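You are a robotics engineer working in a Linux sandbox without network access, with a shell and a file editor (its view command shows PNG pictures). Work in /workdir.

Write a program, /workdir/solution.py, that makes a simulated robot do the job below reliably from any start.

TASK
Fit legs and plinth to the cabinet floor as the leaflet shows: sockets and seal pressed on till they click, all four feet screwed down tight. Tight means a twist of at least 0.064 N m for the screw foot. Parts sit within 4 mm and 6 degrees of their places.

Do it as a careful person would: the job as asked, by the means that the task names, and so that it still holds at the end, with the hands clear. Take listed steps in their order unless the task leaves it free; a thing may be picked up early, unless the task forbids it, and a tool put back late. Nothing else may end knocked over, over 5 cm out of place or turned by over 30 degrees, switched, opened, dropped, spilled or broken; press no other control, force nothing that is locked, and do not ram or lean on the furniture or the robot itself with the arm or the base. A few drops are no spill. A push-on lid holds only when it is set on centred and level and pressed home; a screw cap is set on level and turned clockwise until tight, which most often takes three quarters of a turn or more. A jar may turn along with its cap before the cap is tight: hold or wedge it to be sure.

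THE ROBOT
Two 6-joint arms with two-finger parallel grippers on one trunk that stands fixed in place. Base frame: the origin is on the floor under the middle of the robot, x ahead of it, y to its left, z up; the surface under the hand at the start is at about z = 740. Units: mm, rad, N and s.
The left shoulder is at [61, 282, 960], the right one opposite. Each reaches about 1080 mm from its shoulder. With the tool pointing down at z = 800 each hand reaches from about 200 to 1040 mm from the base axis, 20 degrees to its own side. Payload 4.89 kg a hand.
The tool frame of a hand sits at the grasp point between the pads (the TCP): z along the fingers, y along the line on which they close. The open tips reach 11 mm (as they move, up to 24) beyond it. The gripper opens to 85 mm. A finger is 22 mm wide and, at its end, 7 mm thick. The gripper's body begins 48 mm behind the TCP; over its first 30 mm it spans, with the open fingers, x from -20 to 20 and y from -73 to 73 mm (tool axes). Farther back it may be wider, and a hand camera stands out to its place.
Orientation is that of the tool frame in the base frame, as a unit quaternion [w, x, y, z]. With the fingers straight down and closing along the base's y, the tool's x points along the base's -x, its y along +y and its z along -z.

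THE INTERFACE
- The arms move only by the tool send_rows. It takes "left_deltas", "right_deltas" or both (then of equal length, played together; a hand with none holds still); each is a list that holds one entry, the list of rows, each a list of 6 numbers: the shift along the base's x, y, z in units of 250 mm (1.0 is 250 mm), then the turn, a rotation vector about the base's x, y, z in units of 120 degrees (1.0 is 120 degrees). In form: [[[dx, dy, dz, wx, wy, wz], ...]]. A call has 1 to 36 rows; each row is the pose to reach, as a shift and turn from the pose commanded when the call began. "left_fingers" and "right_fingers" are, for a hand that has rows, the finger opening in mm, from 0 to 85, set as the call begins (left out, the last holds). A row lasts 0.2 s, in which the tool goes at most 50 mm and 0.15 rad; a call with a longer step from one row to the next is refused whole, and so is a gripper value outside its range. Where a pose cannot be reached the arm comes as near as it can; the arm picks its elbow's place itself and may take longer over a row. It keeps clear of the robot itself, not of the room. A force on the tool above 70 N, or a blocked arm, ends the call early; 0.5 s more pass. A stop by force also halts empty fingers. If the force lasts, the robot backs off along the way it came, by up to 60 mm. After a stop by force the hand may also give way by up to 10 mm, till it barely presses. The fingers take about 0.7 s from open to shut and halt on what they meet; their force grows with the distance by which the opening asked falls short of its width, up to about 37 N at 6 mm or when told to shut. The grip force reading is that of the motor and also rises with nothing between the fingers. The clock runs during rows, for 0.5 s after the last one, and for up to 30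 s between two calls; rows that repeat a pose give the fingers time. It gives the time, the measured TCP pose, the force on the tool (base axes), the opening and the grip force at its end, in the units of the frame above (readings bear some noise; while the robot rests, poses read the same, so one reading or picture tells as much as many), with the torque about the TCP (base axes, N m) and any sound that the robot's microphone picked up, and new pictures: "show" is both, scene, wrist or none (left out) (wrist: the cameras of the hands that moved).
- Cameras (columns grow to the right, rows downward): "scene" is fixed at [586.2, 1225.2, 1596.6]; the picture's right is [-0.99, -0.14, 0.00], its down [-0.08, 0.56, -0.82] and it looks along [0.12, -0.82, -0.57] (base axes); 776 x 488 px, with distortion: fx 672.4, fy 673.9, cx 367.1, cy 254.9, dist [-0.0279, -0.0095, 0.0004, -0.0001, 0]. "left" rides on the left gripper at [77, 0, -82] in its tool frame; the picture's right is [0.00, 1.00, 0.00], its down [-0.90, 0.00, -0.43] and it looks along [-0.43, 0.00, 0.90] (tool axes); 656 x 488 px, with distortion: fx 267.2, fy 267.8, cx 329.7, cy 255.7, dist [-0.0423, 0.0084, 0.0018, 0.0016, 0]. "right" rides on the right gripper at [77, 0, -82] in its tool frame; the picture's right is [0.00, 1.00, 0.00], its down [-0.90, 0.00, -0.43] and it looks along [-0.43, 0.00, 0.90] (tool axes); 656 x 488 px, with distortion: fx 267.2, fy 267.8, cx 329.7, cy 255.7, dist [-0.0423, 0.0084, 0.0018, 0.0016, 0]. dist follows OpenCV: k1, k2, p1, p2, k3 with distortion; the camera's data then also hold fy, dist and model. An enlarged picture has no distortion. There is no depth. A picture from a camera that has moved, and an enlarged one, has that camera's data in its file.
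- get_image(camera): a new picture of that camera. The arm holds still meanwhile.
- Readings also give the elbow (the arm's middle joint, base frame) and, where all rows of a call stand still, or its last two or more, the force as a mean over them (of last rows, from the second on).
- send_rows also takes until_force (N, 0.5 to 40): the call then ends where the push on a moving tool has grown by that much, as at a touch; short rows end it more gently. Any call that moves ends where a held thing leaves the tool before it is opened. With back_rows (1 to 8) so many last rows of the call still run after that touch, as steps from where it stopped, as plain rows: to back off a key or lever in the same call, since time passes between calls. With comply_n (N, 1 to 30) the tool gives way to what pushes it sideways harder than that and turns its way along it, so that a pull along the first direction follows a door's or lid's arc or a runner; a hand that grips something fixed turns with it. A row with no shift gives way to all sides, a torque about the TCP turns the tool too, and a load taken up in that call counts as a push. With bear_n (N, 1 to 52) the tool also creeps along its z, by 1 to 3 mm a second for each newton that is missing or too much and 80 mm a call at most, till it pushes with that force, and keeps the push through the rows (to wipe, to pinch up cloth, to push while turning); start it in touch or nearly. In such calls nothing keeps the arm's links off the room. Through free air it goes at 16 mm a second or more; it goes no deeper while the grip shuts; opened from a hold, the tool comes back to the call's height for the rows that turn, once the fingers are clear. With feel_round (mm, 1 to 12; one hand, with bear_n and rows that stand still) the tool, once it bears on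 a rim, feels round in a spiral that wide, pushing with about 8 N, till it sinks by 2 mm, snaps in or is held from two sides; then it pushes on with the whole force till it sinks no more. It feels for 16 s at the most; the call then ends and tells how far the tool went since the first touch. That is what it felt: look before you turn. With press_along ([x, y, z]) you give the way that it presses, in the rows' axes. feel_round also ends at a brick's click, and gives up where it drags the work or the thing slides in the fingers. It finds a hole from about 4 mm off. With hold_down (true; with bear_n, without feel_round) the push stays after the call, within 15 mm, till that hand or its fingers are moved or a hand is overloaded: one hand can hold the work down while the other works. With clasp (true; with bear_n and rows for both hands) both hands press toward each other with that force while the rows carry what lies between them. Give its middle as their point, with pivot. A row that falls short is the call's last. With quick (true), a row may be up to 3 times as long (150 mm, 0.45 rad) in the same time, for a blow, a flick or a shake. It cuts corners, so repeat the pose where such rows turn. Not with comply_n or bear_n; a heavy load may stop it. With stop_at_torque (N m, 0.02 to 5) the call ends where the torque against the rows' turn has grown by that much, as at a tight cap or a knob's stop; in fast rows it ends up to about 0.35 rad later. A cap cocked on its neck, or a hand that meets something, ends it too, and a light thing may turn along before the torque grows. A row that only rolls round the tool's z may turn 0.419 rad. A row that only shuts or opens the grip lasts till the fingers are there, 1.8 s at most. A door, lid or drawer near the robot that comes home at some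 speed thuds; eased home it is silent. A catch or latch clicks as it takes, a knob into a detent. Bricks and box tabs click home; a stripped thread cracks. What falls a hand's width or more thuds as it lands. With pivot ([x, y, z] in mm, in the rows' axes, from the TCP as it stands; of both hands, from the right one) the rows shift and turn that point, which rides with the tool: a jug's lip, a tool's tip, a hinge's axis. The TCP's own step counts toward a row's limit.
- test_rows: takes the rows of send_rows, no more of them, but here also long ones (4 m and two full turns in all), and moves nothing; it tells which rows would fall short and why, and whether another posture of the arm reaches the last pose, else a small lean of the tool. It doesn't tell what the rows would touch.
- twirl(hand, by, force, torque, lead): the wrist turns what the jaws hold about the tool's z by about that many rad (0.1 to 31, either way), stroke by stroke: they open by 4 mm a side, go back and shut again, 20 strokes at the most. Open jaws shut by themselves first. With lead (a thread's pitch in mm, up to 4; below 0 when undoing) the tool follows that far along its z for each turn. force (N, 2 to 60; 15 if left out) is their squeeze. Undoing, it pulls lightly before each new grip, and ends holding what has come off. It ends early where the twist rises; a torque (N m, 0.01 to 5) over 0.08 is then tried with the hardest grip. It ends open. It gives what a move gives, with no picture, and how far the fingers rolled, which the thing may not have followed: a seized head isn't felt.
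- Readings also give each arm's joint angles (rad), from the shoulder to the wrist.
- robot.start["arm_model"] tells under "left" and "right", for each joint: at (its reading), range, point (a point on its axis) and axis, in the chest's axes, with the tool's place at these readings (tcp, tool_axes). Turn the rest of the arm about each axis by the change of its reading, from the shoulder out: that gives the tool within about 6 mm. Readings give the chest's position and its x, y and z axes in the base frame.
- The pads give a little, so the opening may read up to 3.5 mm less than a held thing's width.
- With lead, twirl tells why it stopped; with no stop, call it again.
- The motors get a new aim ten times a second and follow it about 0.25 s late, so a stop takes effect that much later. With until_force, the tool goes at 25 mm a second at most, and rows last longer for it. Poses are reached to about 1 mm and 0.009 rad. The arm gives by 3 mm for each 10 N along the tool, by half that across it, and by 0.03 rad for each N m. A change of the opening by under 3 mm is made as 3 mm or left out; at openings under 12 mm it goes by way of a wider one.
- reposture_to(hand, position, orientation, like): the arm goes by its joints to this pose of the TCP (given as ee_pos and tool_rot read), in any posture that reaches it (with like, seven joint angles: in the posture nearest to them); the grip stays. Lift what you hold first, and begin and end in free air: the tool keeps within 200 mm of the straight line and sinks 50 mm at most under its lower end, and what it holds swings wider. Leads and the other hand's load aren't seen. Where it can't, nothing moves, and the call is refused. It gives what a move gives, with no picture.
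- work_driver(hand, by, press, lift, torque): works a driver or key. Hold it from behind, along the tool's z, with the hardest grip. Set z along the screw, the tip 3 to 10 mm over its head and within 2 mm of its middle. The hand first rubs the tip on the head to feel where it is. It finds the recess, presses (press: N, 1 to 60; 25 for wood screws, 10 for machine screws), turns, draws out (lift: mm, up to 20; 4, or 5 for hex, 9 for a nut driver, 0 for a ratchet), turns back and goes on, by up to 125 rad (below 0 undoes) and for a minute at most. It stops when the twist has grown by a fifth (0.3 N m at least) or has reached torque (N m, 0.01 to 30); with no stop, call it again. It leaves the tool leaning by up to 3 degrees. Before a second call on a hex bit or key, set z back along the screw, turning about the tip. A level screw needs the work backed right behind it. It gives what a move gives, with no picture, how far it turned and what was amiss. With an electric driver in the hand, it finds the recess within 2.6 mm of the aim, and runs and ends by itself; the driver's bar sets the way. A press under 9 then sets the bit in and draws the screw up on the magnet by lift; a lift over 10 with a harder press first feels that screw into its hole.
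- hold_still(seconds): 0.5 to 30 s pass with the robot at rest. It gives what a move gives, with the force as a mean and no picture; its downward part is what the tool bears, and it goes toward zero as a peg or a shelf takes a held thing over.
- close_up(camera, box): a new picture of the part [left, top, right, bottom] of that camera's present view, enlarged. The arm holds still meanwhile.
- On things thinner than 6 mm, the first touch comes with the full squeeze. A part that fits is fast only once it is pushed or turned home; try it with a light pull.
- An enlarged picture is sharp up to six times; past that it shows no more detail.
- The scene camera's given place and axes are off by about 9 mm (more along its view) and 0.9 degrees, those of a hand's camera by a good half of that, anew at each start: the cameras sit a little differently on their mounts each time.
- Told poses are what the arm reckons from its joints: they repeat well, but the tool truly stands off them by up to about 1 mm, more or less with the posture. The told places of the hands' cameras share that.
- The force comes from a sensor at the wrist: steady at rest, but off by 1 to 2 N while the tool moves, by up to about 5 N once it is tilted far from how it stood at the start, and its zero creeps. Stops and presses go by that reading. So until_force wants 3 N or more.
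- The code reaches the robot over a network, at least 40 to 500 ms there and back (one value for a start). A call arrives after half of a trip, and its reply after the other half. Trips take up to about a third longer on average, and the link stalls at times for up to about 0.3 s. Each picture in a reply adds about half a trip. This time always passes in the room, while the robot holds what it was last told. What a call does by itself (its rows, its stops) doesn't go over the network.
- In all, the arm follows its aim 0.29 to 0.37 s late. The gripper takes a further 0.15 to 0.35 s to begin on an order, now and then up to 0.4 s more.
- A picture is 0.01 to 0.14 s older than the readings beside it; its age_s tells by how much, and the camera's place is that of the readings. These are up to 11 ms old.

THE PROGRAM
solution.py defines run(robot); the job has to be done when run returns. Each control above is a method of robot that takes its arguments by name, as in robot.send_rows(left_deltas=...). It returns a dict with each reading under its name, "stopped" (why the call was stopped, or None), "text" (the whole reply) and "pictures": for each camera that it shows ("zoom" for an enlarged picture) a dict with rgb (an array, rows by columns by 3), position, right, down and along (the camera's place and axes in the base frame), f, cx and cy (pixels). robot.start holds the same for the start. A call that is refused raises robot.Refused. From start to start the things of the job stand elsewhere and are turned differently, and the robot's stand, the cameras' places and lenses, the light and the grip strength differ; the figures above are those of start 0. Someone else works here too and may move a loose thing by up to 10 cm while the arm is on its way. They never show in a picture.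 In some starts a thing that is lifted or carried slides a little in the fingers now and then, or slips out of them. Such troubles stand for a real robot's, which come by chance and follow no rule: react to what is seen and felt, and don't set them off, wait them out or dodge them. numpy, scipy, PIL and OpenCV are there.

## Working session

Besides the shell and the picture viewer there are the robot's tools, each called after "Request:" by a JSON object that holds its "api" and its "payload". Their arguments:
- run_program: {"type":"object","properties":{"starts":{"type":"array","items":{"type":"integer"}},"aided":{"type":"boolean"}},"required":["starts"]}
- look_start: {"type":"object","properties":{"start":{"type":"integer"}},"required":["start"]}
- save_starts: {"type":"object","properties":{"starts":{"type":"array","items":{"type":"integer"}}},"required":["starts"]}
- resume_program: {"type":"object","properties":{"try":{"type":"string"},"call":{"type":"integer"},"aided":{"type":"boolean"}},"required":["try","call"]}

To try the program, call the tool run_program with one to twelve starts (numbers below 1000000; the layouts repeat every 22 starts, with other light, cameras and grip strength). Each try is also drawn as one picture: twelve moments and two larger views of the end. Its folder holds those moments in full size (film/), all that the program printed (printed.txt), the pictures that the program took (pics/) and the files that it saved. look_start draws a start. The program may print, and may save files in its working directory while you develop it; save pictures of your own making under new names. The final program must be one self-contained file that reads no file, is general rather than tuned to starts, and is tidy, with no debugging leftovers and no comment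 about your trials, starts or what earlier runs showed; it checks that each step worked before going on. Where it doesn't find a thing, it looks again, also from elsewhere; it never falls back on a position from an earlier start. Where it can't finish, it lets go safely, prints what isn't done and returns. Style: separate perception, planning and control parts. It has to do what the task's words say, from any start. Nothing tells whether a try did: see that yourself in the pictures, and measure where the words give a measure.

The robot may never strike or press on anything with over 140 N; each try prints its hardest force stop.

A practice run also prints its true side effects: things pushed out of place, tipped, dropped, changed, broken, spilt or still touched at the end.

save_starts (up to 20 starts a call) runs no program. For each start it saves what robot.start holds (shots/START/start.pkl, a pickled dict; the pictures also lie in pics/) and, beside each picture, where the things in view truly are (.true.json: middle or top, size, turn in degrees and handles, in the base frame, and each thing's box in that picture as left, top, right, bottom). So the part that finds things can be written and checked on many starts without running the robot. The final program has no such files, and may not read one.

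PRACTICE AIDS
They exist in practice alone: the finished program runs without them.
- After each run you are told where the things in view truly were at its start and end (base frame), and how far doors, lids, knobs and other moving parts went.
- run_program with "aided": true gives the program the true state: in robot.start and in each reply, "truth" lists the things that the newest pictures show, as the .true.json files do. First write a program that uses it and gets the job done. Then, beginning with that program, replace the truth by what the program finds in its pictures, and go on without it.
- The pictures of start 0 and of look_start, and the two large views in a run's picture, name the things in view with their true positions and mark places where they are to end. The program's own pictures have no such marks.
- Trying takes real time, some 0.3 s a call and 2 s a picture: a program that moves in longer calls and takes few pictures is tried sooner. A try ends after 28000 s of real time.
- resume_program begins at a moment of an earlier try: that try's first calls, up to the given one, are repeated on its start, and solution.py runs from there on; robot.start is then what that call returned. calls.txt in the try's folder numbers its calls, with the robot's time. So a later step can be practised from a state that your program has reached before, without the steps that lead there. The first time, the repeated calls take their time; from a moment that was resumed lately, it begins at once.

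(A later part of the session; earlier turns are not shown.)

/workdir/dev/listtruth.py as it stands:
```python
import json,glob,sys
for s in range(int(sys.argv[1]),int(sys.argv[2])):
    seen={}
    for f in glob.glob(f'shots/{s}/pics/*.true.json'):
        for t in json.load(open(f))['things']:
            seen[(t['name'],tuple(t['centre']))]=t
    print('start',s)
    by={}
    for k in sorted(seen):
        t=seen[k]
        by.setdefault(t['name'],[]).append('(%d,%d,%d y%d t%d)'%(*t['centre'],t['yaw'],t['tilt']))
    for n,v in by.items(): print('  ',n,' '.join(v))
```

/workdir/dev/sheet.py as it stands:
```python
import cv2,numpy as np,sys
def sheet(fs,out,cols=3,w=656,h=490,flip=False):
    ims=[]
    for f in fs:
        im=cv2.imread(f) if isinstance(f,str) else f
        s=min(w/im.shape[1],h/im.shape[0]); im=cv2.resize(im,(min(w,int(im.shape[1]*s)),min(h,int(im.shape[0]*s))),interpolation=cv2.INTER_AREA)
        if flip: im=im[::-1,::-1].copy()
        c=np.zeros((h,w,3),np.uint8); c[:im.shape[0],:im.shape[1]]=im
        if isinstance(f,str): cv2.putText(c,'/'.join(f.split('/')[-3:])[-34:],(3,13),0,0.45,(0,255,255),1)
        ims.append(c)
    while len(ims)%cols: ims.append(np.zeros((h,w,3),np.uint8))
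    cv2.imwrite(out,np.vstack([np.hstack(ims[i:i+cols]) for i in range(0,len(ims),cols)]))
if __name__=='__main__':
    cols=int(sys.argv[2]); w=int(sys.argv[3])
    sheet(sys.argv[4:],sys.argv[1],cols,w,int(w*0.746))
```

View /workdir/start0/pics/000_scene.png

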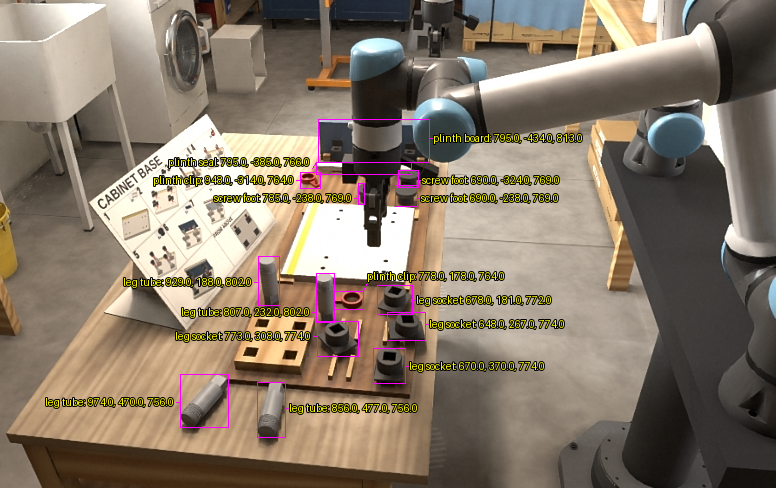

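```bash
cd /workdir && python3 dev/listtruth.py 0 22; cat solution.py | tail -30; cat shots/0/pics/000_left.true.json | head -c 1500; cat shots/0/pics/000_left.json
```

```text
start 0
   leg socket (648,267,774 y-167 t6) (670,370,774 y-90 t0) (678,181,772 y71 t0) (773,308,774 y131 t0)
   leg tube (807,232,802 y-71 t0) (856,477,756 y-177 t90) (929,188,802 y-38 t0) (974,470,756 y163 t90)
   plinth board (795,-434,813 y180 t0)
   plinth clip (778,178,764 y-90 t0) (948,-314,764 y45 t0)
   plinth seal (795,-385,766 y0 t0)
   screw foot (690,-324,769 y-90 t0) (690,-238,769 y-90 t0) (765,-324,769 y165 t0) (785,-238,769 y-90 t0)
start 1
   leg socket (670,370,774 y-90 t0) (670,470,774 y-90 t0) (778,417,774 y167 t5) (949,312,772 y-109 t0)
   leg tube (641,287,802 y-66 t0) (758,329,802 y-91 t0) (921,465,805 y-90 t0) (972,577,756 y173 t90)
   plinth board (795,-334,813 y180 t0)
   plinth clip (778,278,764 y-90 t0) (965,-184,763 y102 t21)
   plinth seal (795,-285,766 y0 t0)
   screw foot (631,-215,769 y161 t0) (690,-138,769 y-90 t0) (792,-165,769 y-92 t0) (869,-190,769 y-9 t0)
start 2
   leg socket (646,588,774 y158 t6) (670,470,774 y-90 t0) (758,556,774 y95 t0) (780,462,774 y152 t5)
   leg tube (858,354,802 y35 t0) (916,366,802 y-151 t0) (1024,411,756 y83 t90) (1030,538,756 y95 t90)
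   plinth board (795,-234,813 y180 t0)
   plinth clip (682,392,764 y-82 t0) (977,-74,758 y-163 t23)
   plinth seal (795,-185,766 y0 t0)
   screw foot (654,-36,769 y113 t0) (655,-122,769 y-34 t0) (785,-38,769 y-90 t0) (853,-122,769 y-72 t0)
start 3
   leg socket (654,325,772 y13 t25) (670,470,774 y-90 t0) (738,535,760 y171 t25) (770,400,774 y-161 t12)
   leg tube (657,268,802 y102 t0) (884,309,802 y149 t0) (948,261,802 y59 t0) (1019,319,756 y93 t90)
   plinth board (795,-334,813 y180 t0)
   plinth clip (778,278,764 y-90 t0) (968,-226,762 y97 t19)
   plinth seal (795,-285,766 y0 t0)
   screw foot (690,-224,769 y-90 t0) (785,-138,769 y-90 t0) (873,-155,769 y100 t0) (987,-45,763 y-87 t74)
start 4
   leg socket (606,416,760 y-101 t25) (627,267,766 y124 t24) (724,173,772 y74 t0) (729,431,766 y-136 t24)
   leg tube (745,326,802 y-154 t0) (812,354,802 y-2 t0) (927,207,802 y-163 t0) (1018,301,756 y88 t90)
   plinth board (795,-434,813 y180 t0)
   plinth clip (845,164,764 y107 t0) (883,-227,764 y65 t0)
   plinth seal (795,-385,766 y0 t0)
   screw foot (690,-324,769 y-90 t0) (690,-238,769 y-90 t0) (785,-324,769 y-90 t0) (785,-238,769 y-90 t0)
start 5
   leg socket (670,270,774 y-90 t0) (714,183,772 y-167 t0) (768,280,774 y-169 t0) (959,174,772 y87 t0)
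   leg tube (826,473,756 y-175 t90) (906,470,756 y1 t90) (1020,369,756 y103 t90) (1036,308,756 y-96 t90)
   plinth board (795,-434,813 y180 t0)
   plinth clip (828,164,764 y-74 t0) (880,-313,764 y-14 t0)
   plinth seal (795,-385,766 y0 t0)
   screw foot (639,-318,769 y-76 t0) (690,-238,769 y-90 t0) (785,-324,769 y-90 t0) (785,-238,769 y-90 t0)
start 6
   leg socket (658,533,765 y-146 t33) (704,367,772 y11 t0) (721,637,760 y-9 t25) (974,376,772 y-45 t0)
   leg tube (802,608,802 y-74 t0) (844,504,802 y101 t0) (849,454,802 y-8 t0) (876,366,802 y-167 t0)
   plinth board (845,-234,813 y180 t0)
   plinth clip (797,388,764 y114 t0) (949,-80,764 y101 t0)
   plinth seal (845,-185,766 y0 t0)
   screw foot (740,-124,769 y-90 t0) (740,-38,769 y-90 t0) (835,-124,769 y-90 t0) (835,-38,769 y-90 t0)
start 7
   leg socket (648,287,772 y164 t0) (670,470,774 y-90 t0) (743,509,772 y-154 t26) (920,311,772 y102 t0)
   leg tube (731,417,802 y-22 t0) (791,404,802 y3 t0) (839,581,756 y-8 t90) (1029,437,756 y89 t90)
   plinth board (795,-334,813 y180 t0)
   plinth clip (806,294,764 y-28 t0) (975,-138,759 y180 t29)
   plinth seal (795,-285,766 y0 t0)
   screw foot (658,-226,769 y-91 t0) (690,-138,769 y-90 t0) (785,-224,769 y-90 t0) (843,-137,769 y140 t0)
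start 8
   leg socket (670,470,774 y-90 t0) (674,311,772 y-163 t25) (752,521,766 y-102 t19) (755,370,774 y-90 t0)
   leg tube (846,575,756 y-177 t90) (929,334,802 y75 t0) (1014,411,756 y-87 t90) (1017,221,756 y90 t90)
   plinth board (825,-374,809 y-15 t0)
   plinth clip (836,303,764 y135 t0) (977,-129,758 y-179 t25)
   plinth seal (795,-285,766 y0 t0)
   screw foot (690,-224,769 y-90 t0) (690,-138,769 y-90 t0) (785,-224,769 y-90 t0) (879,-220,769 y-24 t0)
start 9
   leg socket (663,407,760 y65 t25) (720,270,774 y-90 t0) (764,372,772 y90 t25) (815,261,774 y-31 t0)
   leg tube (828,481,756 y-179 t90) (939,157,802 y41 t0) (987,226,802 y-57 t0) (998,486,756 y-3 t90)
   plinth board (845,-434,813 y-180 t0)
   plinth clip (750,172,764 y122 t0) (985,-321,764 y171 t0)
   plinth seal (845,-385,766 y0 t0)
   screw foot (740,-324,769 y-90 t0) (740,-238,769 y-90 t0) (835,-324,769 y-90 t0) (836,-253,769 y99 t0)
start 10
   leg socket (720,520,774 y-90 t0) (726,394,774 y119 t0) (805,520,774 y-90 t0) (837,311,772 y6 t0)
   leg tube (805,455,802 y118 t0) (908,390,802 y-165 t0) (978,309,802 y-130 t0) (1008,537,802 y-76 t0)
   plinth board (845,-284,813 y180 t0)
   plinth clip (943,-175,764 y-176 t0) (994,373,764 y90 t0)
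   plinth seal (845,-235,766 y0 t0)
   screw foot (690,-162,769 y11 t0) (740,-88,769 y-90 t0) (835,-174,769 y-90 t0) (835,-88,769 y-90 t0)
start 11
   leg socket (670,270,774 y-90 t0) (670,370,774 y-90 t0) (755,370,774 y-90 t0) (811,198,772 y-108 t0)
   leg tube (866,483,756 y-17 t90) (880,204,802 y-23 t0) (916,471,756 y-2 t90) (948,210,802 y34 t0)
   plinth board (795,-434,813 y180 t0)
   plinth clip (685,173,764 y-148 t0) (866,-230,764 y73 t0)
   plinth seal (795,-385,766 y0 t0)
   screw foot (657,-231,769 y-9 t0) (690,-324,769 y-90 t0) (742,-248,769 y-16 t0) (769,-325,769 y-6 t0)
start 12
   leg socket (630,332,766 y-23 t23) (659,488,774 y-40 t0) (755,370,774 y-90 t0) (755,470,774 y-90 t0)
   leg tube (766,263,802 y123 t0) (849,465,805 y-90 t0) (943,300,802 y133 t0) (1020,504,756 y81 t90)
   plinth board (795,-334,813 y180 t0)
   plinth clip (623,260,762 y90 t19) (934,-186,764 y54 t0)
   plinth seal (795,-285,766 y0 t0)
   screw foot (638,-220,769 y-23 t0) (690,-138,769 y-90 t0) (785,-224,769 y-90 t0) (785,-138,769 y-90 t0)
start 13
   leg socket (677,416,767 y-97 t22) (751,172,772 y92 t0) (778,256,774 y-23 t5) (936,173,772 y-160 t0)
   leg tube (638,238,802 y-65 t0) (660,171,802 y43 t0) (703,301,802 y134 t0) (774,474,756 y-2 t90)
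   plinth board (795,-434,813 y180 t0)
   plinth clip (619,-84,759 y160 t33) (942,-250,764 y-136 t0)
   plinth seal (795,-385,766 y0 t0)
   screw foot (690,-324,769 y-90 t0) (690,-238,769 y-90 t0) (785,-324,769 y-90 t0) (843,-235,769 y72 t0)
start 14
   leg socket (656,326,772 y12 t25) (693,550,764 y-6 t97) (755,370,774 y-90 t0) (768,497,774 y68 t0)
   leg tube (667,408,802 y108 t0) (873,322,802 y21 t0) (876,587,756 y2 t90) (940,288,802 y-38 t0)
   plinth board (795,-334,813 y180 t0)
   plinth clip (778,278,764 y-90 t0) (865,-225,764 y79 t0)
   plinth seal (795,-285,766 y0 t0)
   screw foot (674,-216,769 y-112 t0) (690,-138,769 y-90 t0) (785,-138,769 y-90 t0) (980,-208,764 y1 t74)
start 15
   leg socket (653,190,772 y167 t0) (670,270,774 y-90 t0) (712,414,767 y66 t19) (777,290,774 y24 t5)
   leg tube (849,365,805 y-90 t0) (874,467,756 y180 t90) (941,175,802 y130 t0) (973,483,756 y-17 t90)
   plinth board (795,-434,813 y180 t0)
   plinth clip (819,200,764 y-5 t0) (910,-288,764 y1 t0)
   plinth seal (795,-385,766 y0 t0)
   screw foot (677,-322,769 y-166 t0) (690,-238,769 y-90 t0) (775,-328,769 y-166 t0) (785,-238,769 y-90 t0)
start 16
   leg socket (670,370,774 y-90 t0) (670,470,774 y-90 t0) (755,370,774 y-90 t0) (761,515,767 y57 t26)
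   leg tube (702,266,802 y-81 t0) (864,338,802 y24 t0) (921,385,805 y-90 t0) (926,307,802 y-130 t0)
   plinth board (795,-334,813 y180 t0)
   plinth clip (778,278,764 y-90 t0) (902,-233,764 y97 t0)
   plinth seal (795,-285,766 y0 t0)
   screw foot (646,-122,769 y-88 t0) (690,-224,769 y-90 t0) (816,-226,769 y-103 t0) (824,-130,769 y179 t0)
start 17
   leg socket (646,517,766 y64 t24) (671,317,773 y97 t2) (755,370,774 y-90 t0) (773,489,774 y-177 t0)
   leg tube (792,267,802 y115 t0) (849,385,805 y-90 t0) (880,586,756 y-2 t90) (1016,429,756 y82 t90)
   plinth board (795,-334,813 y180 t0)
   plinth clip (902,298,764 y63 t0) (944,-141,764 y-40 t0)
   plinth seal (795,-285,766 y0 t0)
   screw foot (635,-144,769 y169 t0) (690,-224,769 y-90 t0) (771,-127,769 y100 t0) (828,-208,769 y-79 t0)
start 18
   leg socket (656,496,774 y-129 t0) (670,370,774 y-90 t0) (774,475,774 y-2 t0) (882,314,772 y77 t0)
   leg tube (796,390,802 y-105 t0) (802,309,802 y-54 t0) (903,565,756 y166 t90) (1025,460,756 y95 t90)
   plinth board (795,-334,813 y180 t0)
   plinth clip (684,279,764 y-23 t0) (901,-179,764 y103 t0)
   plinth seal (795,-285,766 y0 t0)
   screw foot (690,-224,769 y-90 t0) (690,-138,769 y-90 t0) (785,-224,769 y-90 t0) (785,-138,769 y-90 t0)
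start 19
   leg socket (628,528,760 y35 t25) (658,298,772 y-89 t0) (755,370,774 y-90 t0) (776,518,766 y136 t24)
   leg tube (812,331,802 y-99 t0) (862,253,802 y4 t0) (937,292,802 y-178 t0) (958,396,802 y-96 t0)
   plinth board (795,-334,813 y180 t0)
   plinth clip (778,278,764 y-90 t0) (917,-218,764 y172 t0)
   plinth seal (795,-285,766 y0 t0)
   screw foot (657,-229,769 y-79 t0) (690,-138,769 y-90 t0) (785,-224,769 y-90 t0) (785,-138,769 y-90 t0)
start 20
   leg socket (670,270,774 y-90 t0) (699,417,766 y112 t23) (752,308,774 y101 t0) (913,220,772 y-156 t0)
   leg tube (692,194,802 y-161 t0) (843,404,802 y-89 t0) (1007,97,771 y-178 t65) (1019,293,756 y90 t90)
   plinth board (795,-434,813 y180 t0)
   plinth clip (785,192,764 y101 t0) (867,-305,764 y147 t0)
   plinth seal (795,-385,766 y0 t0)
   screw foot (690,-324,769 y-90 t0) (690,-238,769 y-90 t0) (771,-247,769 y167 t0) (785,-324,769 y-90 t0)
start 21
   leg socket (646,296,772 y35 t0) (670,470,774 y-90 t0) (746,527,766 y-116 t19) (769,347,774 y167 t0)
   leg tube (845,288,802 y-145 t0) (910,279,802 y132 t0) (913,582,756 y-177 t90) (1011,411,756 y86 t90)
   plinth board (795,-334,813 y180 t0)
   plinth clip (620,187,760 y-169 t25) (942,-205,764 y-173 t0)
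   plinth seal (795,-285,766 y0 t0)
   screw foot (638,-132,769 y-28 t0) (690,-224,769 y-90 t0) (785,-224,769 y-90 t0) (831,-136,769 y-64 t0)
def save(name,pic):
    cv2.imwrite(name+'.png',pic['rgb'][:,:,::-1]); pickle.dump(pic,open(name+'.pkl','wb'))

def zoom_at(robot,side,pic,P,size):
    d=np.array(P,float)-pic['position']; z=d@pic['along']
    x=(d@pic['right'])/z; y=(d@pic['down'])/z; k=1-0.04*(x*x+y*y)
    u=pic['cx']+pic['f']*x*k; v=pic['cy']+pic['f']*y*k
    w=max(56,size*pic['f']/z/2); h=w*0.744
    u=np.clip(u,w,656-w); v=np.clip(v,h,488-h)
    return robot.close_up(camera=side,box=[int(u-w),int(v-h),int(u+w),int(v+h)])
def brief(r,side,tag=''):
    known=('clock','left_','right_','chest','left joints','right joints')
    extra=[l for l in r['text'].split('\n') if not l.startswith(known)]
    print(tag,r['clock'],r[side+'_ee_pos'],'F',r[side+'_force'],'M',r[side+'_moment'],'gap',r[side+'_finger_gap'],r[side+'_finger_force'],'|',r['stopped'],extra)
def truth(r,name):
    print('   ',[(t['centre'],t['yaw'],t['tilt']) for t in r.get('truth',[]) if name in t['name']])
def sync(A,r):
    A.p=np.array(r[A.side+'_ee_pos'],float); A.R=q2R(r[A.side+'_tool_rot'])
def still(A,n,tag,**k):
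    r=A.r.send_rows(**{A.side+'_deltas':[[[0.]*6]*n]},**k); brief(r,A.side,tag); return r
def run(robot):
    L=Arm(robot,'left'); Rr=Arm(robot,'right')
    for y in (350,0): L.go([800,y,1020],Ry(-0.3)@DOWN,show='wrist',hold=2)
    L.go([700,300,1020],DOWN)
    for y in (-420,-150): Rr.go([780,y,1020],Ry(-0.1)@DOWN,show='wrist',hold=2)
    Rr.go([700,-180,980],DOWN)
    L.go([700,120,1130],Rz(-np.pi/2)@Ry(-1.1)@DOWN)
    for R,w in ((DOWN,85),(Rz(np.pi/2)@DOWN,85),(Rz(np.pi/2)@DOWN,50),(Rz(np.pi/2)@DOWN,16)):
        Rr.go([700,-180,980],R,fingers=w,hold=4); pic=robot.get_image(camera='left')['pictures']['left']
        zoom_at(robot,'left',pic,[700,-180,1070],380)
{"time_s": 0.0, "things": [{"name": "leg tube", "centre": [856.0, 477.0, 756.0], "size": [32.0, 32.0, 100.0], "yaw": -177.0, "tilt": 90, "foot_top_z": [738.0, 774.0], "box": [418, 289, 491, 313]}, {"name": "leg tube", "centre": [974.0, 470.0, 756.0], "size": [32.0, 32.0, 100.0], "yaw": 163.0, "tilt": 90, "foot_top_z": [738.0, 774.0], "box": [406, 343, 444, 371]}, {"name": "leg tube", "centre": [807.0, 232.0, 802.0], "size": [32.0, 32.0, 100.0], "yaw": -71.0, "tilt": 0, "foot_top_z": [752.0, 852.0], "box": [264, 264, 300, 325]}, {"name": "leg tube", "centre": [929.0, 188.0, 802.0], "size": [32.0, 32.0, 100.0], "yaw": -38.0, "tilt": 0, "foot_top_z": [752.0, 852.0], "box": [242, 330, 278, 397]}, {"name": "plinth clip", "centre": [778.0, 178.0, 764.0], "size": [42.0, 68.0, 24.0], "yaw": -90.0, "tilt": 0, "foot_top_z": [752.0, 776.0], "box": [232, 232, 265, 280]}, {"name": "plinth clip", "centre": [948.0, -314.0, 764.0], "size": [42.0, 68.0, 24.0], "yaw": 45.0, "tilt": 0, "foot_top_z": [752.0, 776.0], "box": [-16, 331, 1, 362]}, {"name": "plinth board", "centre": [795.0, -434.0, 813.0], "size": [300.0, 44.0, 115.0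], "yaw": 180.0, "tilt": 0, "foot_top_z": [756.0, 871.0]}, {"name": "leg socket", "centre": [670.0, 370.0, 774.0], "size": [66.0, 50.0, 40.0], "yaw": -90.0, "tilt": 0, "foot_top_z": [754.0, 794.0], "box": [369, 154, 428, 199]}, {"name": "screw foot", "centre": [690.0, -238.0, 769.0], "size": [54.0, 54.0, 34.0], "yaw": -90.0, "tilt": 0, "foot_top_z": [752.0, 786.0]}, {"nam{"position": [621.9, 292.2, 1091.8], "right": [-0.0002, 1.0, 0.0002], "down": [0.9023, 0.0, 0.4313], "along": [0.4313, 0.0004, -0.9023], "f": 267.2, "cx": 329.7, "cy": 255.7, "fy": 267.8, "dist": [-0.0423, 0.0084, 0.0018, 0.0016, 0], "model": "radial", "age_s": 0.013}
```

```bash
cd /workdir && python3 dev/sheet.py /tmp/s.png 4 480 $(for i in 0 3 5 8 14 20; do echo shots/$i/pics/000_left.png shots/$i/pics/000_right.png; done) && ls runs/*/pics | head -150 | tr '\n' ' '
```

```text
runs/002_start1/pics: 000_left.json 000_left.png 000_right.json 000_right.png 000_scene.json 000_scene.png  runs/004_start0/pics: 000_left.json 000_left.png 000_right.json 000_right.png 000_scene.json 000_scene.png 001_left.json 001_left.png 001_scene.json 001_scene.png 002_zoom.json 002_zoom.png 003_zoom.json 003_zoom.png  runs/005_start0/pics: 000_left.json 000_left.png 000_right.json 000_right.png 000_scene.json 000_scene.png 001_left.json 001_left.png 001_scene.json 001_scene.png 002_zoom.json 002_zoom.png 003_zoom.json 003_zoom.png 004_zoom.json 004_zoom.png 005_zoom.json 005_zoom.png 006_zoom.json 006_zoom.png 007_zoom.json 007_zoom.png 008_zoom.json 008_zoom.png 009_zoom.json 009_zoom.png 010_zoom.json 010_zoom.png 011_zoom.json 011_zoom.png 012_zoom.json 012_zoom.png 013_zoom.json 013_zoom.png  runs/006_start0/pics: 000_left.json 000_left.png 000_right.json 000_right.png 000_scene.json 000_scene.png 001_left.json 001_left.png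 002_zoom.json 002_zoom.png 003_zoom.json 003_zoom.png 004_zoom.json 004_zoom.png 005_zoom.json 005_zoom.png 006_zoom.json 006_zoom.png 007_zoom.json 007_zoom.png 009_left.json 009_left.png 010_left.json 010_left.png  runs/007_start0/pics: 000_left.json 000_left.png 000_right.json 000_right.png 000_scene.json 000_scene.png 001_left.json 001_left.png 002_left.json 002_left.png 003_left.json 003_left.png 005_zoom.json 005_zoom.png 006_zoom.json 006_zoom.png 007_zoom.json 007_zoom.png 008_zoom.json 008_zoom.png 009_zoom.json 009_zoom.png 010_left.json 010_left.png 011_zoom.json 011_zoom.png 012_zoom.json 012_zoom.png 014_zoom.json 014_zoom.png 015_right.json 015_right.png 016_zoom.json 016_zoom.png 017_zoom.json 017_zoom.png 018_zoom.json 018_zoom.png 019_zoom.json 019_zoom.png  runs/008_start0/pics: 000_left.json 000_left.png 000_right.json 000_right.png 000_scene.json 000_scene.png 002_left.json 002_left.png 006_left.json 006_left.png 010_left.json 010_left.png 014_left.json 014_left.png 019_left.json 019_left.png 023_left.json 023_left.png 027_right.json 027_right.png 031_right.json 
```

View /tmp/s.png

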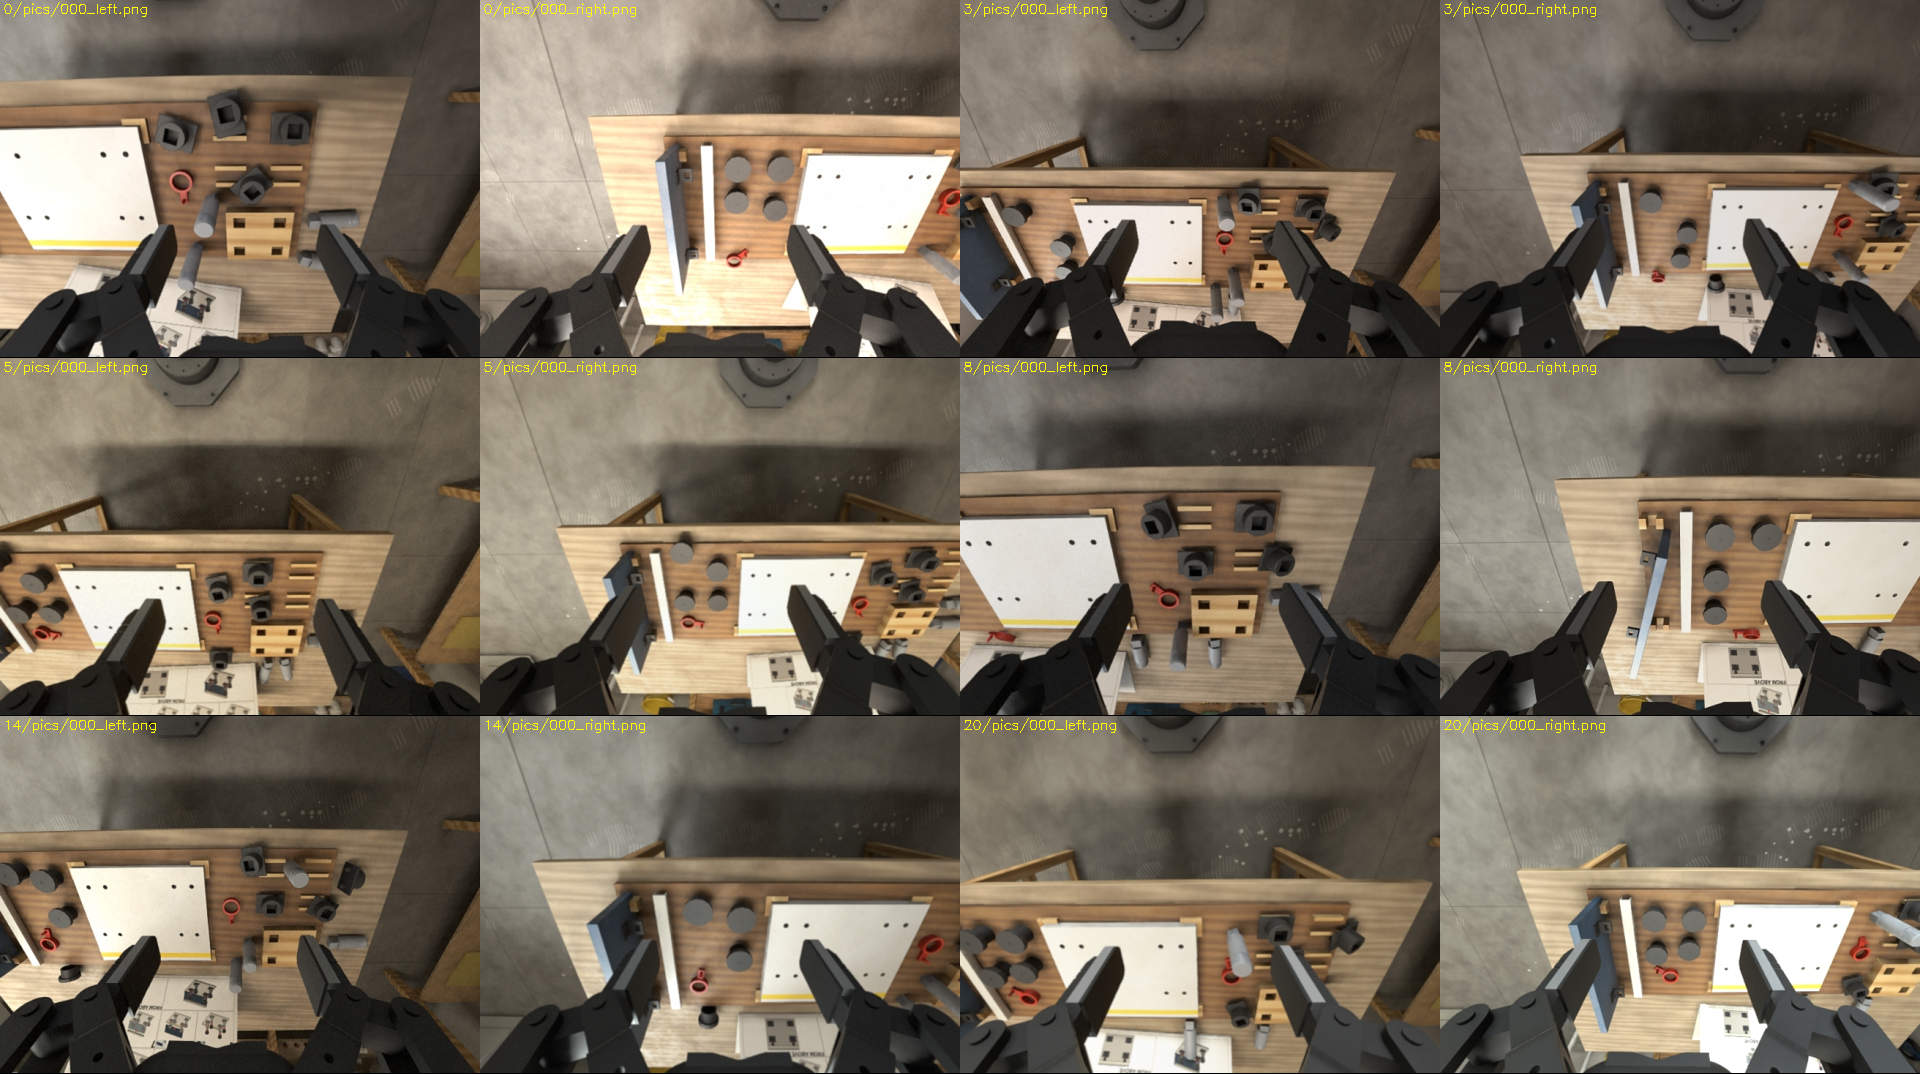

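```bash
cd /workdir && head -30 runs/010_start0/calls.txt | cut -c1-220; cat runs/010_start0/printed.txt | cut -c1-260 | head -90; cat runs/008_start0/pics/00[3-4]*.json; ls runs/008_start0/pics | tr '\n' ' '; python3 - <<'E'
import pickle
s=pickle.load(open('/workdir/shots/0/start.pkl','rb'))
print({k:(v if k not in('pictures','arm_model','text') else '...') for k,v in s.items()})
print({k:(v if k!='rgb' else v.shape) for k,v in s['pictures']['left'].items()})
E
```

```text
1 2.5 s send_rows
2 4.4 s send_rows
3 6.5 s send_rows
4 8.1 s send_rows
5 10.0 s send_rows
6 12.1 s send_rows
7 14.4 s send_rows
8 16.3 s send_rows
9 20.2 s send_rows
10 21.9 s send_rows
11 24.7 s send_rows
12 26.8 s send_rows
13 29.6 s send_rows
14 31.3 s send_rows
15 31.7 s close_up
16 34.3 s send_rows
17 36.2 s send_rows
18 39.7 s send_rows
19 41.7 s send_rows
20 43.6 s send_rows
21 45.6 s send_rows
22 47.6 s send_rows
23 50.9 s send_rows
24 52.7 s send_rows
25 55.0 s send_rows
26 56.8 s send_rows
27 59.8 s send_rows
28 61.3 s send_rows
29 61.7 s close_up
30 63.8 s send_rows
at 99.0 [765.9, 177.3, 778.6] F [-0.1, 0.1, 0.9] M [-0.01, -0.03, 0.01] gap 60.5 0.2 | None []
grip 101.3 [765.9, 177.3, 778.7] F [0.0, -0.2, 0.7] M [0.04, 0.0, 0.03] gap 42.0 36.4 | None []
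over 106.2 [708.9, 69.1, 910.5] F [-0.2, 0.3, 0.6] M [-0.03, -0.02, 0.01] gap 42.0 36.6 | None []
STOP stopped in row 29 (left hand): the force on the tool changed by as much as was asked; the commanded pose now lies on the row's line, as far along as the tool got
down 113.0 [709.4, 69.4, 832.0] F [0.3, -0.3, 0.1] M [0.07, 0.04, 0.02] gap 42.0 36.7 | stopped in row 29 (left hand): the force on the tool changed by as much as was asked; the commanded pose now lies on the row's line, as far along as the tool got ["stopped 
open 115.5 [709.5, 69.4, 832.4] F [0.3, -0.1, 1.2] M [0.01, 0.04, 0.02] gap 59.8 0.0 | None []
    [([721.0, 70.0, 812.0], -91.0, 0), ([948.0, -314.0, 764.0], 45.0, 0)]
at 123.6 [690.5, -239.1, 787.9] F [-0.1, 0.0, 0.1] M [0.0, -0.01, 0.01] gap 75.2 0.0 | None []
grip 126.0 [690.5, -239.1, 788.3] F [0.2, 0.1, 0.3] M [-0.02, 0.03, 0.01] gap 53.5 36.7 | None []
over 131.8 [708.4, 69.3, 921.8] F [0.1, -0.1, 0.1] M [0.03, 0.01, 0.0] gap 53.5 37.0 | None []
STOP stopped in row 25 (right hand): the force on the tool changed by as much as was asked; the commanded pose now lies on the row's line, as far along as the tool got
down 137.7 [708.5, 69.7, 901.2] F [0.2, 0.3, 0.5] M [0.04, -0.02, 0.01] gap 53.5 36.7 | stopped in row 25 (right hand): the force on the tool changed by as much as was asked; the commanded pose now lies on the row's line, as far along as the tool got ["stopped
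    [([708.0, 69.0, 882.0], -90.0, 0), ([690.0, -324.0, 769.0], -90.0, 0), ([785.0, -238.0, 769.0], -90.0, 0), ([765.0, -324.0, 769.0], 165.0, 0)]
twirl 168.5 [709.0, 69.8, 898.7] F [-0.3, -0.1, 0.0] M [0.02, -0.04, -0.01] gap 66.1 0.1 | None ['fingers rolled: 6.301', 'strokes: 4']
    [([708.0, 70.0, 879.0], -90.0, 0), ([690.0, -324.0, 769.0], -90.0, 0), ([785.0, -238.0, 769.0], -90.0, 0)]
twirl 200.6 [707.6, 70.9, 897.4] F [-0.2, 0.2, -0.3] M [-0.02, -0.02, 0.0] gap 66.1 0.1 | None ['fingers rolled: 6.301', 'strokes: 4']
    [([708.0, 70.0, 876.0], -90.0, 0), ([690.0, -324.0, 769.0], -90.0, 0), ([785.0, -238.0, 769.0], -90.0, 0)]
twirl 240.6 [707.9, 69.9, 896.2] F [-0.2, 0.1, -0.2] M [-0.03, -0.01, 0.0] gap 66.5 0.0 | the twist at the wrist rose to the torque asked for ['fingers rolled: 5.603', 'strokes: 5', 'stopped: the twist at the wrist rose to the torque asked for']
    [([708.0, 70.0, 873.0], -92.0, 0), ([690.0, -324.0, 769.0], -90.0, 0), ([785.0, -238.0, 769.0], -90.0, 0)]
Traceback (most recent call last):
  File "solution.py", line 70, in run
    sync(Rr,r); r=g(Rr,[708,70,980],show='both'); truth(r,'foot'); truth(r,'clip'); truth(r,'tube')
    ~~~~^^^^^^
  File "solution.py", line 49, in sync
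    A.p=np.array(r[A.side+'_ee_pos'],float); A.R=q2R(r[A.side+'_tool_rot'])
                 ~^^^^^^^^^^^^^^^^^^
KeyError: 'right_ee_pos'
000_left.json 000_left.png 000_right.json 000_right.png 000_scene.json 000_scene.png 002_left.json 002_left.png 006_left.json 006_left.png 010_left.json 010_left.png 014_left.json 014_left.png 019_left.json 019_left.png 023_left.json 023_left.png 027_right.json 027_right.png 031_right.json 031_right.png 035_right.json 035_right.png 039_right.json 039_right.png 043_right.json 043_right.png 047_right.json 047_right.png 051_left.json 051_left.png 052_zoom.json 052_zoom.png 053_zoom.json 053_zoom.png 054_zoom.json 054_zoom.png 055_zoom.json 055_zoom.png 059_left.json 059_left.png 060_zoom.json 060_zoom.png 061_zoom.json 061_zoom.png 062_zoom.json 062_zoom.png 065_right.json 065_right.png 066_zoom.json 066_zoom.png 068_zoom.json 068_zoom.png 069_zoom.json 069_zoom.png 072_right.json 072_right.png 074_zoom.json 074_zoom.png 075_zoom.json 075_zoom.png 078_right.json 078_right.png 080_zoom.json 080_zoom.png 081_zoom.json 081_zoom.png {'stopped': None, 'text': '...', 'clock': 0.0, 'left_ee_pos': [698.8, 292.6, 1011.3], 'left_tool_rot': [0.001, 0.0, 1.0, 0.0], 'left_force': [0.0, 0.0, 0.0], 'left_moment': [0.0, 0.0, 0.0], 'left_finger_gap': 85.0, 'left_finger_force': 0.0, 'left_joint angles': [-0.01, 0.382, 0.0, 1.45, 1.833, 1.571, -0.01], 'left_elbow': [218.9, 415.3, 1353.9], 'right_ee_pos': [634.2, -356.8, 1066.2], 'right_tool_rot': [0.001, 0.0, 1.0, -0.002], 'right_force': [0.0, 0.0, 0.0], 'right_moment': [0.0, 0.0, 0.0], 'right_finger_gap': 85.0, 'right_finger_force': 0.1, 'right_joint angles': [-0.122, 0.182, 0.0, 1.569, 1.752, 1.574, -0.124], 'right_elbow': [137.0, -422.0, 1377.9], 'chest position': [-0.1, -0.1, 960.0], 'chest axes': [[1.0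, -0.0004, 0.0], [0.0004, 1.0, 0.0], [0.0, 0.0, 1.0]], 'pictures': '...', 'arm_model': '...'}
{'position': array([ 621.9,  292.2, 1091.8]), 'right': array([-2.e-04,  1.e+00,  2.e-04]), 'down': array([0.9023, 0.    , 0.4313]), 'along': array([ 4.313e-01,  4.000e-04, -9.023e-01]), 'f': 267.2, 'cx': 329.7, 'cy': 255.7, 'fy': 267.8, 'dist': array([-0.0423,  0.0084,  0.0018,  0.0016,  0.    ]), 'model': 'radial', 'age_s': 0.013, 'rgb': (488, 656, 3)}cat: 'runs/008_start0/pics/00[3-4]*.json': No such file or directory
```

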